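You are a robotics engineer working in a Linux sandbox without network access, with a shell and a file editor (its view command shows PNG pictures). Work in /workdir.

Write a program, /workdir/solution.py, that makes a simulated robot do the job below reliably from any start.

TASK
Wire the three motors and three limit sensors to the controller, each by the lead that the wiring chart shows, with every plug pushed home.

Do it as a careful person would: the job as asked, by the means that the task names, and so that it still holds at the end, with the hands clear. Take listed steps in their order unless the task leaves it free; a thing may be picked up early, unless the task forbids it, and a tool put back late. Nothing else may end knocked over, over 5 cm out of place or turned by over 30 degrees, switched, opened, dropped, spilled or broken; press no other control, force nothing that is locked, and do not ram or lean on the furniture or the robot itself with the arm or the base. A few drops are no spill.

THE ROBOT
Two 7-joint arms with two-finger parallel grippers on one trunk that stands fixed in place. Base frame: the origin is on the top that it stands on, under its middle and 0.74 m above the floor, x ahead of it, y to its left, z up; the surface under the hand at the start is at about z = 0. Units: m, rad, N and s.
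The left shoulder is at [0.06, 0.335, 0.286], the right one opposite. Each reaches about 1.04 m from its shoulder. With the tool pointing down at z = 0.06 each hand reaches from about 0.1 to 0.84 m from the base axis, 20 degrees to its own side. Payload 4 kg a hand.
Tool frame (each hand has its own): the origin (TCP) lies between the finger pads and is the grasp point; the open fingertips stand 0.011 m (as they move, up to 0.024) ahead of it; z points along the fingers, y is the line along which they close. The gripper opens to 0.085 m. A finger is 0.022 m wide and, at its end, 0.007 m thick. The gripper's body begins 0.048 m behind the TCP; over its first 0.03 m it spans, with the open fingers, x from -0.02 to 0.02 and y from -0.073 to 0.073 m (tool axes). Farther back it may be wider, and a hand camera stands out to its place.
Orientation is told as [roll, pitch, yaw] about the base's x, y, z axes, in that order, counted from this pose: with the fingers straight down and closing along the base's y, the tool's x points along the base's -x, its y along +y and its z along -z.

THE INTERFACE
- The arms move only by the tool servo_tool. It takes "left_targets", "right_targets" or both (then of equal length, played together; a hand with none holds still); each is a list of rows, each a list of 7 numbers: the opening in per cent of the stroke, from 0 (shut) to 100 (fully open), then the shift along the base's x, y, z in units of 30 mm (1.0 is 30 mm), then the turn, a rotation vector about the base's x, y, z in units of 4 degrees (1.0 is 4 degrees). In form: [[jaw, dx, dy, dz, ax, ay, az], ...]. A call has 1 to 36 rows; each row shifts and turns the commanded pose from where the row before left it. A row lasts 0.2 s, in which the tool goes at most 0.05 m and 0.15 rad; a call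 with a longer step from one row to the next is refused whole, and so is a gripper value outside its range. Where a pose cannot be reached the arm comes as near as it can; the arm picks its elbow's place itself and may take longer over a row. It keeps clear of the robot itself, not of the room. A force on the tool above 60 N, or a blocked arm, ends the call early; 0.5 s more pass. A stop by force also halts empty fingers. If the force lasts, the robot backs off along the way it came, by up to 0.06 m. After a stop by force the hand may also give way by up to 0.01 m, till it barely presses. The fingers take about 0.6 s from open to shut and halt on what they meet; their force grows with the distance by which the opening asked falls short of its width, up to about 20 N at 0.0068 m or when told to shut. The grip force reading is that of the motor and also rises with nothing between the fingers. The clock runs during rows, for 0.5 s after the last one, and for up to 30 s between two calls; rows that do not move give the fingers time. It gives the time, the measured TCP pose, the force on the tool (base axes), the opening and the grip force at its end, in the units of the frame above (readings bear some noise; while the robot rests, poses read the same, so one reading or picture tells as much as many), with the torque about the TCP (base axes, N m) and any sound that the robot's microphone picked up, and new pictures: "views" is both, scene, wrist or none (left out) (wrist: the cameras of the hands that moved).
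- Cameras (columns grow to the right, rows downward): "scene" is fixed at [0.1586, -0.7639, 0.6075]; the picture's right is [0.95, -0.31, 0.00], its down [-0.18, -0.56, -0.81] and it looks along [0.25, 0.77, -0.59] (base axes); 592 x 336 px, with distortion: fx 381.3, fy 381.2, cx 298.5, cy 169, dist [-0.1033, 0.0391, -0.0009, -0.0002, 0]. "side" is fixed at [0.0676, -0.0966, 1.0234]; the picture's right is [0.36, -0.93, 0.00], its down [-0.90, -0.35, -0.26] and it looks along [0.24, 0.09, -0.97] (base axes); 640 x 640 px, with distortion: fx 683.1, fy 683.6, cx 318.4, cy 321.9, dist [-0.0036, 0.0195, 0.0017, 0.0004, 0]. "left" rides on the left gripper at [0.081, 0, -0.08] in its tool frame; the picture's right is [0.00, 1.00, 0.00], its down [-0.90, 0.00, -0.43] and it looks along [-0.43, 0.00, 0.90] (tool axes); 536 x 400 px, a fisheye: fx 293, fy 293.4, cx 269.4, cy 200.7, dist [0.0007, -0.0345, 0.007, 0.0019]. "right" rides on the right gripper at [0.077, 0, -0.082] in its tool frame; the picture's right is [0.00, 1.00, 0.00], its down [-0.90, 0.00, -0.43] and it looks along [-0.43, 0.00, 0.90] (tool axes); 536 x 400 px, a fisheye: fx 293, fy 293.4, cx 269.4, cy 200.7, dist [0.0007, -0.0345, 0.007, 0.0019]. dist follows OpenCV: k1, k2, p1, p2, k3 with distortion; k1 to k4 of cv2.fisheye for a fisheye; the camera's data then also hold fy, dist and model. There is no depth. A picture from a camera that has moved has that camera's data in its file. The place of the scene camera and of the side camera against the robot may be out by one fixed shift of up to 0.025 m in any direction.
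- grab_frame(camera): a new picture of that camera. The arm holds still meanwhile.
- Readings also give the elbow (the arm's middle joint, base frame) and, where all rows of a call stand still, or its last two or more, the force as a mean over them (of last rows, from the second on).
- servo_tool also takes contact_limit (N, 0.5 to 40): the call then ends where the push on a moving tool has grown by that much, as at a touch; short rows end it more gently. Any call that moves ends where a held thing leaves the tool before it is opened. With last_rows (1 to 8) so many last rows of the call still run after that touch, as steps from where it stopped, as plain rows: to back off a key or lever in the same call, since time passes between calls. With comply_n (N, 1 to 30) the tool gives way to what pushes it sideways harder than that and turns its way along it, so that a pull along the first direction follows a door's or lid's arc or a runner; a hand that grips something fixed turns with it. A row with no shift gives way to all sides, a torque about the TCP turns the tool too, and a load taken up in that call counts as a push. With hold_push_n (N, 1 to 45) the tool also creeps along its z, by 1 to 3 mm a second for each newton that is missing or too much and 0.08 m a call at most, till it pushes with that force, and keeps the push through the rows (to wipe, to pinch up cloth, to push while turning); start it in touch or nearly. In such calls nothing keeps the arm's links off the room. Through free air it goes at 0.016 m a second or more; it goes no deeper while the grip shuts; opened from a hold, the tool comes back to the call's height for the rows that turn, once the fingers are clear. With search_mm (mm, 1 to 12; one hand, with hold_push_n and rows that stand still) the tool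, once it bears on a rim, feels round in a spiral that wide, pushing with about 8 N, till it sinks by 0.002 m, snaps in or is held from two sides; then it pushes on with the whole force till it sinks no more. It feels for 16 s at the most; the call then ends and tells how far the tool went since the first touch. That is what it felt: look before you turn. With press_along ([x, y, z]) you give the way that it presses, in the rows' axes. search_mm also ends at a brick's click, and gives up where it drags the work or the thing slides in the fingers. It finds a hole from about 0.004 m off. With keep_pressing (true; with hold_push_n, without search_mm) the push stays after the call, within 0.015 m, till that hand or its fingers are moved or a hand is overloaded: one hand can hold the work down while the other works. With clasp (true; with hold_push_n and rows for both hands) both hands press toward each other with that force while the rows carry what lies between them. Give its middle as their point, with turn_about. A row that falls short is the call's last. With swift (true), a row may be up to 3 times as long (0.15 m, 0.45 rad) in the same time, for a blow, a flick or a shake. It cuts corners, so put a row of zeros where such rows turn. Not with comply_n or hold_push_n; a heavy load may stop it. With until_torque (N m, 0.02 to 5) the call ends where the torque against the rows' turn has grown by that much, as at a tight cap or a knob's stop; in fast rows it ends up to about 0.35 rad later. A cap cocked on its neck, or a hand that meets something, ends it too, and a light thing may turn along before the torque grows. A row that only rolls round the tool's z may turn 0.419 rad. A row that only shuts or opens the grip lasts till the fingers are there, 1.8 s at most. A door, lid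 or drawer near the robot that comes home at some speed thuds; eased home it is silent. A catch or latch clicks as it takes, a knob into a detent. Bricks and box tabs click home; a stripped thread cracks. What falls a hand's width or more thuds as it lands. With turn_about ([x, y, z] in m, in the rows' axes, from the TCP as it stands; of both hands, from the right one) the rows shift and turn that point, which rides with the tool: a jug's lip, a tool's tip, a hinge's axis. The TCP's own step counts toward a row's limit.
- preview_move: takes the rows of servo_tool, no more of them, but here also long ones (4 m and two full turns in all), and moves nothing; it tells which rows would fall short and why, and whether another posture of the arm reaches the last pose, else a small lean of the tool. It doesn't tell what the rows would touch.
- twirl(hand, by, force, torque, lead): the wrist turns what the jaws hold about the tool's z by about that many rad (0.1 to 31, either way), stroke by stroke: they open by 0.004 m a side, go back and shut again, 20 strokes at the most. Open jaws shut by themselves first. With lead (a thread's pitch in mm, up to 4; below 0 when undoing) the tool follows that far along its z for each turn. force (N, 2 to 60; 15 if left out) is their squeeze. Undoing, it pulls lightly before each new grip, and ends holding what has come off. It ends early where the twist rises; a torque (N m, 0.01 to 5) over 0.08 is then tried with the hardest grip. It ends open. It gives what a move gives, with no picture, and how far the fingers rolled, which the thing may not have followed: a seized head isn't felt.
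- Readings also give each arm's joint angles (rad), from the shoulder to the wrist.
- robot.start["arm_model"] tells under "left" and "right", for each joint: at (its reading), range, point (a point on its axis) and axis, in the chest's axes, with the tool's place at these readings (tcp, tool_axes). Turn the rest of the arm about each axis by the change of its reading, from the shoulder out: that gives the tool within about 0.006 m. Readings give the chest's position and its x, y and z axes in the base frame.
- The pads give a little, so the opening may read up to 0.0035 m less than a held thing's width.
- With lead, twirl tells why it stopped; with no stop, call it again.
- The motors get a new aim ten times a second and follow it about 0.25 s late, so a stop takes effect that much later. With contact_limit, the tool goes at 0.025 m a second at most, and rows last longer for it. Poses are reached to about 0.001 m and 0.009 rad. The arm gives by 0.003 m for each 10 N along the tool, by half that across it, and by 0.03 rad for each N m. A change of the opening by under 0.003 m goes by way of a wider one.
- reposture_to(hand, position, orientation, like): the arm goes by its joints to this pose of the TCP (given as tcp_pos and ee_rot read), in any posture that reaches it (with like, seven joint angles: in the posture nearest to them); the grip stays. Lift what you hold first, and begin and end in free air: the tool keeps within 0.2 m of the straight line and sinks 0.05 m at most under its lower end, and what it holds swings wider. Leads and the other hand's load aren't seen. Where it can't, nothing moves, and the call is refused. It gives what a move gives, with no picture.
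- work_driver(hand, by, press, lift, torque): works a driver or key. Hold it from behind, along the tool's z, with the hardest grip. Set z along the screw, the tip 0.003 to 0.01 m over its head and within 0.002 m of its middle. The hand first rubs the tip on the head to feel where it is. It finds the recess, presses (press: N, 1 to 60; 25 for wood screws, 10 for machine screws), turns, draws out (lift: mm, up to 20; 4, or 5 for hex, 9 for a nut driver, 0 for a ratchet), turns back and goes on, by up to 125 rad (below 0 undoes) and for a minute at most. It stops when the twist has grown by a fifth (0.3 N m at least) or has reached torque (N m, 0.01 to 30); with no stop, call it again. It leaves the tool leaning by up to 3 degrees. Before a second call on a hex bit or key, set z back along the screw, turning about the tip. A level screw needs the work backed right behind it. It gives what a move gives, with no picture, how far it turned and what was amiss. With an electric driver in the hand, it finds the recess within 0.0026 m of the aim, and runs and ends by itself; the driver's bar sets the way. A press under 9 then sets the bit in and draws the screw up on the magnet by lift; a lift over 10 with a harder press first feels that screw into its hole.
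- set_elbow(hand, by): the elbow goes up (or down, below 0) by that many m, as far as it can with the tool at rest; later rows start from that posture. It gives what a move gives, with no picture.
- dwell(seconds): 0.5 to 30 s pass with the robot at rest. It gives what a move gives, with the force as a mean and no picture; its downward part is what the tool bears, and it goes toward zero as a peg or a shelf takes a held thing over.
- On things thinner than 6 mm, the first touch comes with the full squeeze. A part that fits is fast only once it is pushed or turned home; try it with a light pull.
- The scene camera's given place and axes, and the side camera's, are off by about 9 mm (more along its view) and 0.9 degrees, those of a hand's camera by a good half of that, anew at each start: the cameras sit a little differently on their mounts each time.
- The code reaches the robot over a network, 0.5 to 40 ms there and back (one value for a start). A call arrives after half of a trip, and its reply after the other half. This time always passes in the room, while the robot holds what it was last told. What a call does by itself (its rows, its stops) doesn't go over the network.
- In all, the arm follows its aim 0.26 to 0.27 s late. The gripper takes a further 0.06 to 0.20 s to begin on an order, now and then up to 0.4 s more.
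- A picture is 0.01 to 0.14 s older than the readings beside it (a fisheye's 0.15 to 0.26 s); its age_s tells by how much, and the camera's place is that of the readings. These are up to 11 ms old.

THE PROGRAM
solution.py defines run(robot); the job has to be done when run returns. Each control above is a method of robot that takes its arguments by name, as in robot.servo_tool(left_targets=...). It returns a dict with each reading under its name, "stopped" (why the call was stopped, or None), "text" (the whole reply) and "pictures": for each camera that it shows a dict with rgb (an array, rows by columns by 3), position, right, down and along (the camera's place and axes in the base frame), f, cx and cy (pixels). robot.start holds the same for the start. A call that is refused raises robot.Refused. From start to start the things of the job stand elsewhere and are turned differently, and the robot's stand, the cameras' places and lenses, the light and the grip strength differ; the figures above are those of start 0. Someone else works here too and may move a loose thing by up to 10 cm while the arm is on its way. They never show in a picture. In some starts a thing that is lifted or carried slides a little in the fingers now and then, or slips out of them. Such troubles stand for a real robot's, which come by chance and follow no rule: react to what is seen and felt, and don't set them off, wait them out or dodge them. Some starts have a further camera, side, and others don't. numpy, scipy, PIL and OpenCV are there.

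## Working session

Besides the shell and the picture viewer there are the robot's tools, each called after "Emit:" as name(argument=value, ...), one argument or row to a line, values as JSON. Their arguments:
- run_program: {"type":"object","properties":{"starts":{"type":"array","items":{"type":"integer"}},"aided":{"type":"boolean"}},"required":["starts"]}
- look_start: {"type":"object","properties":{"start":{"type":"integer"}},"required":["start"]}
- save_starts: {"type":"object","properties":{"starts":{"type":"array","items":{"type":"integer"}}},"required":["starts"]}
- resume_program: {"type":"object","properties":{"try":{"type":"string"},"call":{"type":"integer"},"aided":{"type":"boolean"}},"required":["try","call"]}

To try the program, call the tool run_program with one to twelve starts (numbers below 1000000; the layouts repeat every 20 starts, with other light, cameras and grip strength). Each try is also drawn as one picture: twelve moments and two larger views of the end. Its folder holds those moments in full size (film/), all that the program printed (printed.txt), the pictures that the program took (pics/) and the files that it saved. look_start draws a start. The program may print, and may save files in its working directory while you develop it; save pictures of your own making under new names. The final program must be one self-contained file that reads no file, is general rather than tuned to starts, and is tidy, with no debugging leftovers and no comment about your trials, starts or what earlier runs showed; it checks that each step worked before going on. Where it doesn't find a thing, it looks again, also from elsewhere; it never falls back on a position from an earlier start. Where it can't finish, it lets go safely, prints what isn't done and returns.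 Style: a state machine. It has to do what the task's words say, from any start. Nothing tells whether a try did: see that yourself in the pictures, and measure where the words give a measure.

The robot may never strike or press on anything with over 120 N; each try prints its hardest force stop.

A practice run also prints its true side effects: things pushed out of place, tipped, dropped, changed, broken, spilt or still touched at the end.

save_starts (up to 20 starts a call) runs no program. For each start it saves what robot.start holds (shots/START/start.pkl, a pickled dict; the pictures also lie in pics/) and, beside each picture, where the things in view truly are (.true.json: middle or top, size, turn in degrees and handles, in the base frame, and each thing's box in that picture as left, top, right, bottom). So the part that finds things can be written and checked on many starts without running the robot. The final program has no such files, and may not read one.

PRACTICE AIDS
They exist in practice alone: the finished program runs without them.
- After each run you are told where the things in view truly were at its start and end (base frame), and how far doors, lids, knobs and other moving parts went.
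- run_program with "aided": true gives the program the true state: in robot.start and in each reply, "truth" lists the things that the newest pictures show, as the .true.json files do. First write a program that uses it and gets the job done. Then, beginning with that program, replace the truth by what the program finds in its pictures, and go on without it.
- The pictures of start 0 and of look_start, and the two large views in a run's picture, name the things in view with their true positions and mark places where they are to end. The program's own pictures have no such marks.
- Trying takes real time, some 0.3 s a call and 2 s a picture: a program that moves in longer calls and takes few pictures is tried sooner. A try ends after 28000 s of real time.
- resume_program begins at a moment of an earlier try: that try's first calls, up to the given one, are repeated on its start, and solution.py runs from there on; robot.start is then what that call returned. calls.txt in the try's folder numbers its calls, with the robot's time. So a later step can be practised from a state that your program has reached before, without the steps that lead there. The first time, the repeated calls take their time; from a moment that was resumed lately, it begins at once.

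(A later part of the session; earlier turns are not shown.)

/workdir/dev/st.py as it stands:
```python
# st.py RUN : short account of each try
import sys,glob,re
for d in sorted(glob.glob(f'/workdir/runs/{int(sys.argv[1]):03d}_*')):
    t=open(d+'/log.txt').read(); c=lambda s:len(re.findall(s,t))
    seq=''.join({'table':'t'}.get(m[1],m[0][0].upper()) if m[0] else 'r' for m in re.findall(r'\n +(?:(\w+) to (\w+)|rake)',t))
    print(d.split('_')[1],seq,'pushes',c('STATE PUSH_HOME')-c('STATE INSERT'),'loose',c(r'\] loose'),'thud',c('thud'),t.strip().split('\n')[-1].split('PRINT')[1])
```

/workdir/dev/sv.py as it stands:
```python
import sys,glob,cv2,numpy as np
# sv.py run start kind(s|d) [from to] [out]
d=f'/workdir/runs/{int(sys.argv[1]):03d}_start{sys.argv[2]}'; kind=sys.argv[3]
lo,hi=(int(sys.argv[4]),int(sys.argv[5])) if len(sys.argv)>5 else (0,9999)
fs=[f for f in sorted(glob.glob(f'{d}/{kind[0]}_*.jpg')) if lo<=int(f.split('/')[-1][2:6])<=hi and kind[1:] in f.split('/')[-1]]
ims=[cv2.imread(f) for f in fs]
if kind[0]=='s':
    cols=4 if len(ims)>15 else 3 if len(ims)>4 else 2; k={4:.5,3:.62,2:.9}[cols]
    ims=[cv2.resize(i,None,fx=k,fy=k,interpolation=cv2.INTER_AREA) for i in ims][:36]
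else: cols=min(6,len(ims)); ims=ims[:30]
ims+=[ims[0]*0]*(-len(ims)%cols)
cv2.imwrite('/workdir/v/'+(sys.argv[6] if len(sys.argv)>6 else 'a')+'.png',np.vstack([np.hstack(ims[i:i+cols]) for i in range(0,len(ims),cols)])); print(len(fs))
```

Emit:
run_program(
  starts=[110,159,187,61,63,64,65,66,68,71,72,73],
)

```text
start 110: the program ran to its end; ended at 1732 s after 807 calls; force stops 1, the hardest at 60 N; side effects: none; picture: runs/019_start110/film.png
truly, at the start (base frame, m): green lead middle [0.321, 0.345, 0.007]; green plug middle [0.205, 0.503, 0.011], turned 47.0 degrees; green plug middle [0.384, 0.158, 0.008], turned -169.0 degrees; red lead middle [0.157, 0.419, 0.004]; red plug middle [0.165, 0.619, 0.008], turned -2.0 degrees; red plug middle [0.148, 0.218, 0.008], turned 178.0 degrees; blue lead middle [0.285, 0.482, 0.004]; blue plug middle [0.322, 0.679, 0.008], turned -8.0 degrees; blue plug middle [0.251, 0.285, 0.008], turned 173.0 degrees; purple lead middle [0.312, 0.232, 0.004]; purple plug middle [0.344, 0.426, 0.007], turned -17.0 degrees; purple plug middle [0.318, 0.035, 0.007], turned -174.0 degrees; yellow lead middle [0.349, 0.335, 0.003]; yellow plug middle [0.352, 0.532, 0.007], turned 6.0 degrees; yellow plug middle [0.34, 0.137, 0.007], turned -178.0 degrees; white lead middle [0.209, 0.338, 0.003]
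truly, at the end (base frame, m): green lead middle [0.312, 0.538, 0.016]; green plug middle [0.41, 0.637, 0.032], turned -89.0 degrees; green plug middle [0.411, 0.44, 0.032], turned -90.0 degrees; red lead middle [0.308, 0.484, 0.017]; red plug middle [0.411, 0.571, 0.032], turned -90.0 degrees; red plug middle [0.41, 0.401, 0.033], turned -93.0 degrees; blue lead middle [0.306, 0.432, 0.018]; blue plug middle [0.41, 0.505, 0.032], turned -90.0 degrees; blue plug middle [0.411, 0.36, 0.032], turned -90.0 degrees; purple lead middle [0.312, 0.266, 0.016]; purple plug middle [0.409, 0.32, 0.032], turned -90.0 degrees; purple plug middle [0.409, 0.173, 0.032], turned -90.0 degrees; yellow lead middle [0.308, 0.193, 0.017]; yellow plug middle [0.409, 0.28, 0.032], turned -90.0 degrees; yellow plug middle [0.409, 0.113, 0.032], turned -89.0 degrees; white lead middle [0.311, 0.146, 0.015]
[122] INSERT: white plug: it does not go in
[166] GRASP: yellow plug: something is in the fingers' way
[257] PUT_DOWN: green plug: the left hand fell short (stopped in row 9 (left hand): the held thing left the tool; th
[273] GRASP: purple plug: the fingers did not take it squarely
[550] GRASP: blue plug: something is in the fingers' way
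[807] All twelve plugs are home.
[807] sim 1732 real 2990 cpu 216

start 159: the program ran to its end; ended at 857 s after 420 calls; force stops 0; side effects: none; picture: runs/019_start159/film.png
truly, at the start (base frame, m): green lead middle [0.4, 0.474, 0.004]; green plug middle [0.437, 0.671, 0.008], turned -11.0 degrees; green plug middle [0.362, 0.277, 0.008], turned 169.0 degrees; red lead middle [0.22, 0.551, 0.004]; red plug middle [0.246, 0.75, 0.008], turned -7.0 degrees; red plug middle [0.194, 0.353, 0.008], turned 173.0 degrees; blue lead middle [0.326, 0.573, 0.004]; blue plug middle [0.345, 0.773, 0.008], turned -5.0 degrees; blue plug middle [0.309, 0.373, 0.008], turned 176.0 degrees; purple lead middle [0.27, 0.424, 0.004]; purple plug middle [0.27, 0.621, 0.007], turned -10.0 degrees; purple plug middle [0.29, 0.226, 0.007], turned -178.0 degrees; yellow lead middle [0.448, 0.361, 0.003]; yellow plug middle [0.449, 0.56, 0.007], turned 0.0 degrees; yellow plug middle [0.447, 0.162, 0.007], turned 180.0 degrees; white lead middle [0.279, 0.413, 0.004]
truly, at the end (base frame, m): green lead middle [0.362, 0.589, 0.018]; green plug middle [0.461, 0.687, 0.032], turned -90.0 degrees; green plug middle [0.461, 0.49, 0.032], turned -90.0 degrees; red lead middle [0.359, 0.536, 0.019]; red plug middle [0.461, 0.621, 0.032], turned -90.0 degrees; red plug middle [0.461, 0.45, 0.032], turned -90.0 degrees; blue lead middle [0.357, 0.482, 0.016]; blue plug middle [0.461, 0.555, 0.032], turned -90.0 degrees; blue plug middle [0.461, 0.41, 0.032], turned -90.0 degrees; purple lead middle [0.357, 0.293, 0.016]; purple plug middle [0.459, 0.37, 0.032], turned -90.0 degrees; purple plug middle [0.459, 0.223, 0.032], turned -90.0 degrees; yellow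 lead middle [0.359, 0.248, 0.015]; yellow plug middle [0.459, 0.33, 0.032], turned -90.0 degrees; yellow plug middle [0.459, 0.163, 0.032], turned -90.0 degrees; white lead middle [0.36, 0.199, 0.019]
[420] All twelve plugs are home.
[420] sim 857 real 1720 cpu 85

start 187: the program ran to its end; ended at 1082 s after 517 calls; force stops 0; side effects: none; picture: runs/019_start187/film.png
truly, at the start (base frame, m): green lead middle [0.372, 0.486, 0.005]; green plug middle [0.352, 0.685, 0.008], turned 1.0 degrees; green plug middle [0.397, 0.288, 0.008], turned -175.0 degrees; red lead middle [0.195, 0.498, 0.005]; red plug middle [0.202, 0.699, 0.008], turned -1.0 degrees; red plug middle [0.171, 0.3, 0.008], turned 170.0 degrees; blue lead middle [0.234, 0.403, 0.005]; blue plug middle [0.285, 0.597, 0.008], turned -14.0 degrees; blue plug middle [0.176, 0.211, 0.008], turned 163.0 degrees; purple lead middle [0.29, 0.272, 0.003]; purple plug middle [0.276, 0.471, 0.007], turned 4.0 degrees; purple plug middle [0.305, 0.074, 0.007], turned -176.0 degrees; yellow lead middle [0.368, 0.383, 0.003]; yellow plug middle [0.399, 0.578, 0.007], turned -3.0 degrees; yellow plug middle [0.361, 0.188, 0.007], turned -169.0 degrees; white lead middle [0.199, 0.348, 0.003]
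truly, at the end (base frame, m): green lead middle [0.313, 0.588, 0.016]; green plug middle [0.411, 0.687, 0.032], turned -90.0 degrees; green plug middle [0.411, 0.49, 0.032], turned -90.0 degrees; red lead middle [0.309, 0.536, 0.016]; red plug middle [0.411, 0.621, 0.032], turned -90.0 degrees; red plug middle [0.41, 0.45, 0.032], turned -92.0 degrees; blue lead middle [0.308, 0.474, 0.016]; blue plug middle [0.41, 0.555, 0.032], turned -92.0 degrees; blue plug middle [0.411, 0.41, 0.032], turned -90.0 degrees; purple lead middle [0.306, 0.296, 0.016]; purple plug middle [0.409, 0.37, 0.032], turned -90.0 degrees; purple plug middle [0.409, 0.223, 0.032], turned -89.0 degrees; yellow lead middle [0.309, 0.246, 0.015]; yellow plug middle [0.409, 0.33, 0.032], turned -90.0 degrees; yellow plug middle [0.409, 0.163, 0.031], turned -90.0 degrees; white lead middle [0.311, 0.193, 0.019]
[347] PUT_DOWN: blue plug: the left hand fell short (stopped in row 7 (left hand): the held thing left the tool; the
[392] APPROACH: blue plug: it is not where it was seen
[517] All twelve plugs are home.
[517] sim 1082 real 2053 cpu 154

start 61: the program ran to its end; ended at 1271 s after 593 calls; force stops 0; side effects: none; picture: runs/019_start61/film.png
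truly, at the start (base frame, m): green lead middle [0.436, -0.049, 0.004]; green plug middle [0.445, 0.151, 0.008], turned -3.0 degrees; green plug middle [0.427, -0.249, 0.008], turned 178.0 degrees; red lead middle [0.193, -0.02, 0.004]; red plug middle [0.178, 0.18, 0.008], turned 4.0 degrees; red plug middle [0.207, -0.22, 0.008], turned -176.0 degrees; blue lead middle [0.352, -0.041, 0.006]; blue plug middle [0.339, 0.159, 0.008], turned 3.0 degrees; blue plug middle [0.37, -0.24, 0.008], turned -174.0 degrees; purple lead middle [0.382, -0.24, 0.006]; purple plug middle [0.238, -0.148, 0.007], turned 91.0 degrees; purple plug middle [0.444, -0.418, 0.007], turned -167.0 degrees; yellow lead middle [0.36, -0.139, 0.003]; yellow plug middle [0.38, 0.058, 0.007], turned -15.0 degrees; yellow plug middle [0.362, -0.337, 0.007], turned -179.0 degrees; white lead middle [0.263, -0.109, 0.003]
truly, at the end (base frame, m): green lead middle [0.362, 0.139, 0.019]; green plug middle [0.461, 0.04, 0.032], turned -90.0 degrees; green plug middle [0.46, 0.237, 0.032], turned -90.0 degrees; red lead middle [0.359, 0.086, 0.016]; red plug middle [0.46, 0.171, 0.032], turned -90.0 degrees; red plug middle [0.46, 0.0, 0.032], turned -90.0 degrees; blue lead middle [0.356, 0.032, 0.019]; blue plug middle [0.46, 0.105, 0.032], turned -91.0 degrees; blue plug middle [0.46, -0.04, 0.032], turned -90.0 degrees; purple lead middle [0.357, -0.153, 0.015]; purple plug middle [0.459, -0.08, 0.032], turned -90.0 degrees; purple plug middle [0.458, -0.227, 0.032], turned -91.0 degrees; yellow lead middle [0.359, -0.199, 0.017]; yellow plug middle [0.459, -0.12, 0.032], turned -90.0 degrees; yellow plug middle [0.459, -0.287, 0.032], turned -90.0 degrees; white lead middle [0.36, -0.254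, 0.019]
[36] APPROACH: blue plug: there is no way to take it as it lies
[361] GRASP: yellow plug: the fingers did not take it squarely
[372] GRASP: white plug: something is in the fingers' way
[381] GRASP: white plug: something is in the fingers' way
[593] All twelve plugs are home.
[593] sim 1271 real 2265 cpu 160

start 63: the program ran to its end; ended at 955 s after 469 calls; force stops 0; side effects: none; picture: runs/019_start63/film.png
truly, at the start (base frame, m): green lead middle [0.313, -0.06, 0.005]; green plug middle [0.338, 0.139, 0.008], turned -8.0 degrees; green plug middle [0.291, -0.259, 0.008], turned 173.0 degrees; red lead middle [0.18, -0.013, 0.004]; red plug middle [0.129, 0.18, 0.008], turned 15.0 degrees; red plug middle [0.231, -0.207, 0.008], turned -165.0 degrees; blue lead middle [0.285, 0.042, 0.006]; blue plug middle [0.318, 0.24, 0.008], turned -8.0 degrees; blue plug middle [0.241, -0.154, 0.008], turned 166.0 degrees; purple lead middle [0.321, -0.184, 0.003]; purple plug middle [0.345, 0.014, 0.007], turned -10.0 degrees; purple plug middle [0.305, -0.382, 0.007], turned 175.0 degrees; yellow lead middle [0.387, -0.163, 0.003]; yellow plug middle [0.393, 0.036, 0.007], turned -2.0 degrees; yellow plug middle [0.381, -0.362, 0.007], turned 178.0 degrees; white lead middle [0.344, -0.03, 0.004]
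truly, at the end (base frame, m): green lead middle [0.363, 0.139, 0.017]; green plug middle [0.461, 0.237, 0.032], turned -90.0 degrees; green plug middle [0.46, 0.04, 0.032], turned -90.0 degrees; red lead middle [0.358, 0.085, 0.02]; red plug middle [0.461, 0.171, 0.032], turned -90.0 degrees; red plug middle [0.46, 0.0, 0.032], turned -90.0 degrees; blue lead middle [0.356, 0.032, 0.017]; blue plug middle [0.46, 0.105, 0.032], turned -90.0 degrees; blue plug middle [0.46, -0.04, 0.032], turned -90.0 degrees; purple lead middle [0.36, -0.169, 0.015]; purple plug middle [0.459, -0.08, 0.032], turned -90.0 degrees; purple plug middle [0.458, -0.228, 0.032], turned -87.0 degrees; yellow lead middle [0.366, -0.208, 0.014]; yellow plug middle [0.459, -0.121, 0.032], turned -89.0 degrees; yellow plug middle [0.458, -0.288, 0.032], turned -88.0 degrees; white lead middle [0.36, -0.255, 0.018]
[469] All twelve plugs are home.
[469] sim 955 real 1853 cpu 102

start 64: the program ran to its end; ended at 1197 s after 589 calls; force stops 0; side effects: none; picture: runs/019_start64/film.png
truly, at the start (base frame, m): green lead middle [0.434, 0.046, 0.004]; green plug middle [0.424, 0.246, 0.008], turned 3.0 degrees; green plug middle [0.444, -0.155, 0.008], turned -177.0 degrees; red lead middle [0.23, 0.026, 0.004]; red plug middle [0.236, 0.226, 0.008], turned -2.0 degrees; red plug middle [0.224, -0.175, 0.008], turned 178.0 degrees; blue lead middle [0.312, 0.082, 0.005]; blue plug middle [0.322, 0.282, 0.008], turned -1.0 degrees; blue plug middle [0.291, -0.117, 0.008], turned 173.0 degrees; purple lead middle [0.337, -0.025, 0.004]; purple plug middle [0.353, 0.171, 0.007], turned 3.0 degrees; purple plug middle [0.328, -0.221, 0.007], turned -170.0 degrees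; yellow lead middle [0.39, -0.104, 0.003]; yellow plug middle [0.338, 0.087, 0.007], turned 17.0 degrees; yellow plug middle [0.44, -0.297, 0.007], turned -166.0 degrees; white lead middle [0.314, -0.043, 0.003]
truly, at the end (base frame, m): green lead middle [0.363, 0.139, 0.016]; green plug middle [0.461, 0.237, 0.032], turned -90.0 degrees; green plug middle [0.46, 0.04, 0.032], turned -90.0 degrees; red lead middle [0.358, 0.085, 0.019]; red plug middle [0.46, 0.171, 0.032], turned -90.0 degrees; red plug middle [0.46, 0.0, 0.031], turned -90.0 degrees; blue lead middle [0.356, 0.032, 0.017]; blue plug middle [0.461, 0.105, 0.032], turned -90.0 degrees; blue plug middle [0.46, -0.04, 0.032], turned -90.0 degrees; purple lead middle [0.356, -0.153, 0.015]; purple plug middle [0.459, -0.227, 0.032], turned -90.0 degrees; purple plug middle [0.459, -0.08, 0.032], turned -90.0 degrees; yellow lead middle [0.365, -0.181, 0.014]; yellow plug middle [0.459, -0.12, 0.032], turned -90.0 degrees; yellow plug middle [0.458, -0.287, 0.032], turned -92.0 degrees; white lead middle [0.361, -0.248, 0.015]
[589] All twelve plugs are home.
[589] sim 1197 real 2246 cpu 122

start 65: the program ran to its end; ended at 802 s after 385 calls; force stops 0; side effects: none; picture: runs/019_start65/film.png
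truly, at the start (base frame, m): green lead middle [0.33, 0.332, 0.004]; green plug middle [0.334, 0.533, 0.008], turned -1.0 degrees; green plug middle [0.326, 0.132, 0.008], turned 179.0 degrees; red lead middle [0.223, 0.355, 0.006]; red plug middle [0.273, 0.549, 0.008], turned -12.0 degrees; red plug middle [0.154, 0.167, 0.008], turned 156.0 degrees; blue lead middle [0.199, 0.21, 0.004]; blue plug middle [0.208, 0.41, 0.008], turned -2.0 degrees; blue plug middle [0.184, 0.01, 0.008], turned 175.0 degrees; purple lead middle [0.407, 0.026, 0.003]; purple plug middle [0.397, 0.225, 0.007], turned 3.0 degrees; purple plug middle [0.418, -0.172, 0.007], turned -177.0 degrees; yellow lead middle [0.346, 0.136, 0.003]; yellow plug middle [0.347, 0.335, 0.007], turned 0.0 degrees; yellow plug middle [0.345, -0.063, 0.007], turned 180.0 degrees; white lead middle [0.176, 0.122, 0.003]
truly, at the end (base frame, m): green lead middle [0.313, 0.389, 0.016]; green plug middle [0.411, 0.487, 0.032], turned -90.0 degrees; green plug middle [0.411, 0.29, 0.032], turned -90.0 degrees; red lead middle [0.309, 0.336, 0.016]; red plug middle [0.41, 0.421, 0.031], turned -90.0 degrees; red plug middle [0.41, 0.25, 0.031], turned -90.0 degrees; blue lead middle [0.306, 0.282, 0.017]; blue plug middle [0.411, 0.355, 0.032], turned -90.0 degrees; blue plug middle [0.41, 0.21, 0.032], turned -90.0 degrees; purple lead middle [0.306, 0.095, 0.016]; purple plug middle [0.409, 0.17, 0.032], turned -90.0 degrees; purple plug middle [0.409, 0.023, 0.032], turned -90.0 degrees; yellow lead middle [0.308, 0.047, 0.015]; yellow plug middle [0.409, 0.13, 0.031], turned -90.0 degrees; yellow plug middle [0.409, -0.037, 0.031], turned -90.0 degrees; white lead middle [0.311, -0.003, 0.015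]
[22] APPROACH: yellow plug: the arm finds no way to it
[385] All twelve plugs are home.
[385] sim 802 real 1552 cpu 87

start 66: the program ran to its end; ended at 1107 s after 537 calls; force stops 0; side effects: none; picture: runs/019_start66/film.png
truly, at the start (base frame, m): green lead middle [0.365, 0.211, 0.004]; green plug middle [0.365, 0.411, 0.008], turned 0.0 degrees; green plug middle [0.365, 0.01, 0.008], turned 180.0 degrees; red lead middle [0.212, 0.335, 0.004]; red plug middle [0.224, 0.535, 0.008], turned -1.0 degrees; red plug middle [0.191, 0.136, 0.008], turned 174.0 degrees; blue lead middle [0.314, 0.262, 0.004]; blue plug middle [0.326, 0.462, 0.008], turned -3.0 degrees; blue plug middle [0.302, 0.061, 0.008], turned 177.0 degrees; purple lead middle [0.33, 0.117, 0.003]; purple plug middle [0.335, 0.316, 0.007], turned -1.0 degrees; purple plug middle [0.325, -0.082, 0.007], turned 179.0 degrees; yellow lead middle [0.447, 0.18, 0.003]; yellow plug middle [0.448, 0.379, 0.007], turned 0.0 degrees; yellow plug middle [0.447, -0.019, 0.007], turned 180.0 degrees; white lead middle [0.232, 0.109, 0.005]
truly, at the end (base frame, m): green lead middle [0.362, 0.391, 0.019]; green plug middle [0.461, 0.487, 0.032], turned -90.0 degrees; green plug middle [0.461, 0.29, 0.032], turned -90.0 degrees; red lead middle [0.359, 0.336, 0.015]; red plug middle [0.461, 0.421, 0.032], turned -90.0 degrees; red plug middle [0.46, 0.25, 0.032], turned -90.0 degrees; blue lead middle [0.356, 0.282, 0.019]; blue plug middle [0.461, 0.355, 0.032], turned -90.0 degrees; blue plug middle [0.461, 0.21, 0.032], turned -90.0 degrees; purple lead middle [0.356, 0.095, 0.016]; purple plug middle [0.459, 0.17, 0.032], turned -90.0 degrees; purple plug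 middle [0.459, 0.023, 0.032], turned -90.0 degrees; yellow lead middle [0.358, 0.046, 0.016]; yellow plug middle [0.459, 0.13, 0.032], turned -90.0 degrees; yellow plug middle [0.459, -0.037, 0.032], turned -90.0 degrees; white lead middle [0.361, -0.002, 0.016]
[69] INSERT: green plug: it does not go in
[193] APPROACH: blue plug: there is no way to take it as it lies
[537] All twelve plugs are home.
[537] sim 1107 real 2043 cpu 111

start 68: the program ran to its end; ended at 1215 s after 583 calls; force stops 0; side effects: none; picture: runs/019_start68/film.png
truly, at the start (base frame, m): green lead middle [0.388, 0.387, 0.004]; green plug middle [0.409, 0.587, 0.008], turned -6.0 degrees; green plug middle [0.366, 0.188, 0.008], turned 174.0 degrees; red lead middle [0.193, 0.221, 0.004]; red plug middle [0.158, 0.419, 0.008], turned 10.0 degrees; red plug middle [0.229, 0.024, 0.008], turned -170.0 degrees; blue lead middle [0.31, 0.306, 0.005]; blue plug middle [0.333, 0.505, 0.008], turned -3.0 degrees; blue plug middle [0.291, 0.107, 0.008], turned 179.0 degrees; purple lead middle [0.443, 0.071, 0.004]; purple plug middle [0.417, 0.268, 0.007], turned 11.0 degrees; purple plug middle [0.455, -0.127, 0.007], turned -177.0 degrees; yellow lead middle [0.431, 0.264, 0.003]; yellow plug middle [0.437, 0.462, 0.007], turned 0.0 degrees; yellow plug middle [0.405, 0.067, 0.007], turned 169.0 degrees; white lead middle [0.322, 0.256, 0.003]
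truly, at the end (base frame, m): green lead middle [0.363, 0.439, 0.016]; green plug middle [0.461, 0.537, 0.032], turned -90.0 degrees; green plug middle [0.461, 0.34, 0.032], turned -90.0 degrees; red lead middle [0.359, 0.387, 0.017]; red plug middle [0.461, 0.471, 0.032], turned -90.0 degrees; red plug middle [0.46, 0.3, 0.031], turned -91.0 degrees; blue lead middle [0.355, 0.326, 0.018]; blue plug middle [0.459, 0.404, 0.032], turned -88.0 degrees; blue plug middle [0.461, 0.26, 0.032], turned -90.0 degrees; purple lead middle [0.357, 0.146, 0.016]; purple plug middle [0.459, 0.22, 0.032], turned -90.0 degrees; purple plug middle [0.459, 0.073, 0.032], turned -90.0 degrees; yellow lead middle [0.358, 0.099, 0.018]; yellow plug middle [0.459, 0.18, 0.032], turned -90.0 degrees; yellow plug middle [0.459, 0.013, 0.032], turned -90.0 degrees; white lead middle [0.361, 0.049, 0.016]
[189] APPROACH: purple plug: the arm finds no way to it
[583] All twelve plugs are home.
[583] sim 1215 real 2307 cpu 130

start 71: the program ran to its end; ended at 835 s after 424 calls; force stops 0; side effects: none; picture: runs/019_start71/film.png
truly, at the start (base frame, m): green lead middle [0.384, -0.02, 0.004]; green plug middle [0.406, 0.179, 0.008], turned -6.0 degrees; green plug middle [0.363, -0.219, 0.008], turned 174.0 degrees; red lead middle [0.246, 0.023, 0.004]; red plug middle [0.266, 0.222, 0.008], turned -6.0 degrees; red plug middle [0.224, -0.177, 0.008], turned 174.0 degrees; blue lead middle [0.314, 0.047, 0.004]; blue plug middle [0.341, 0.245, 0.008], turned -8.0 degrees; blue plug middle [0.286, -0.152, 0.008], turned 172.0 degrees; purple lead middle [0.441, -0.068, 0.003]; purple plug middle [0.442, 0.13, 0.007], turned 1.0 degrees; purple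 plug middle [0.441, -0.267, 0.007], turned 180.0 degrees; yellow lead middle [0.403, -0.12, 0.003]; yellow plug middle [0.428, 0.077, 0.007], turned -4.0 degrees; yellow plug middle [0.371, -0.316, 0.007], turned 174.0 degrees; white lead middle [0.269, -0.166, 0.003]
truly, at the end (base frame, m): green lead middle [0.363, 0.139, 0.016]; green plug middle [0.461, 0.237, 0.032], turned -90.0 degrees; green plug middle [0.46, 0.04, 0.032], turned -90.0 degrees; red lead middle [0.358, 0.085, 0.019]; red plug middle [0.46, 0.171, 0.032], turned -90.0 degrees; red plug middle [0.46, 0.0, 0.032], turned -90.0 degrees; blue lead middle [0.356, 0.033, 0.017]; blue plug middle [0.461, 0.105, 0.032], turned -90.0 degrees; blue plug middle [0.46, -0.04, 0.032], turned -90.0 degrees; purple lead middle [0.357, -0.15, 0.017]; purple plug middle [0.459, -0.08, 0.032], turned -90.0 degrees; purple plug middle [0.459, -0.227, 0.032], turned -90.0 degrees; yellow lead middle [0.359, -0.202, 0.015]; yellow plug middle [0.459, -0.12, 0.032], turned -90.0 degrees; yellow plug middle [0.459, -0.287, 0.032], turned -90.0 degrees; white lead middle [0.361, -0.253, 0.019]
[424] All twelve plugs are home.
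[424] sim 835 real 1698 cpu 88

start 72: the program ran to its end; ended at 1262 s after 603 calls; force stops 0; side effects: none; picture: runs/019_start72/film.png
truly, at the start (base frame, m): green lead middle [0.35, 0.004, 0.01]; green plug middle [0.319, 0.201, 0.01], turned 14.0 degrees; green plug middle [0.359, -0.196, 0.008], turned -179.0 degrees; red lead middle [0.178, -0.055, 0.004]; red plug middle [0.195, 0.145, 0.008], turned -5.0 degrees; red plug middle [0.16, -0.255, 0.008], turned 175.0 degrees; blue lead middle [0.372, 0.149, 0.004]; blue plug middle [0.31, 0.34, 0.008], turned 18.0 degrees; blue plug middle [0.438, -0.04, 0.008], turned -158.0 degrees; purple lead middle [0.422, -0.043, 0.003]; purple plug middle [0.407, 0.155, 0.007], turned 5.0 degrees; purple plug middle [0.433, -0.241, 0.007], turned -178.0 degrees; yellow lead middle [0.398, -0.107, 0.004]; yellow plug middle [0.437, 0.087, 0.007], turned -4.0 degrees; yellow plug middle [0.368, -0.303, 0.007], turned 174.0 degrees; white lead middle [0.295, -0.107, 0.003]
truly, at the end (base frame, m): green lead middle [0.362, 0.138, 0.019]; green plug middle [0.46, 0.237, 0.032], turned -90.0 degrees; green plug middle [0.46, 0.04, 0.032], turned -90.0 degrees; red lead middle [0.359, 0.086, 0.016]; red plug middle [0.46, 0.171, 0.032], turned -90.0 degrees; red plug middle [0.46, 0.0, 0.032], turned -90.0 degrees; blue lead middle [0.356, 0.032, 0.02]; blue plug middle [0.461, 0.105, 0.032], turned -90.0 degrees; blue plug middle [0.46, -0.04, 0.032], turned -90.0 degrees; purple lead middle [0.356, -0.155, 0.016]; purple plug middle [0.459, -0.08, 0.032], turned -90.0 degrees; purple plug middle [0.459, -0.227, 0.032], turned -90.0 degrees; yellow lead middle [0.36, -0.202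, 0.016]; yellow plug middle [0.459, -0.12, 0.032], turned -90.0 degrees; yellow plug middle [0.459, -0.287, 0.032], turned -90.0 degrees; white lead middle [0.367, -0.232, 0.015]
[140] PUT_DOWN: yellow plug: the left hand fell short (stopped in row 4 (left hand): the held thing left the tool; t
[603] All twelve plugs are home.
[603] sim 1262 real 2409 cpu 135

start 73: the program ran to its end; ended at 783 s after 402 calls; force stops 0; side effects: none; picture: runs/019_start73/film.png
truly, at the start (base frame, m): green lead middle [0.403, 0.182, 0.004]; green plug middle [0.381, 0.381, 0.008], turned 1.0 degrees; green plug middle [0.431, -0.017, 0.008], turned -173.0 degrees; red lead middle [0.187, 0.008, 0.004]; red plug middle [0.196, 0.208, 0.008], turned -3.0 degrees; red plug middle [0.177, -0.193, 0.008], turned 177.0 degrees; blue lead middle [0.376, 0.072, 0.005]; blue plug middle [0.422, 0.264, 0.008], turned -22.0 degrees; blue plug middle [0.387, -0.125, 0.008], turned -167.0 degrees; purple lead middle [0.32, 0.049, 0.003]; purple plug middle [0.351, 0.245, 0.007], turned -9.0 degrees; purple plug middle [0.289, -0.148, 0.007], turned 171.0 degrees; yellow lead middle [0.394, -0.059, 0.007]; yellow plug middle [0.456, 0.129, 0.007], turned -16.0 degrees; yellow plug middle [0.343, -0.25, 0.007], turned 173.0 degrees; white lead middle [0.259, -0.109, 0.003]
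truly, at the end (base frame, m): green lead middle [0.363, 0.239, 0.016]; green plug middle [0.461, 0.337, 0.032], turned -90.0 degrees; green plug middle [0.46, 0.14, 0.032], turned -90.0 degrees; red lead middle [0.358, 0.185, 0.019]; red plug middle [0.46, 0.271, 0.032], turned -90.0 degrees; red plug middle [0.46, 0.1, 0.031], turned -90.0 degrees; blue lead middle [0.356, 0.132, 0.017]; blue plug middle [0.461, 0.205, 0.032], turned -90.0 degrees; blue plug middle [0.46, 0.06, 0.032], turned -90.0 degrees; purple lead middle [0.356, -0.053, 0.015]; purple plug middle [0.459, 0.02, 0.031], turned -90.0 degrees; purple plug middle [0.458, -0.127, 0.031], turned -90.0 degrees; yellow lead middle [0.358, -0.101, 0.015]; yellow plug middle [0.459, -0.02, 0.031], turned -90.0 degrees; yellow plug middle [0.458, -0.187, 0.031], turned -90.0 degrees; white lead middle [0.361, -0.154, 0.016]
[402] All twelve plugs are home.
[402] sim 783 real 1541 cpu 74
```

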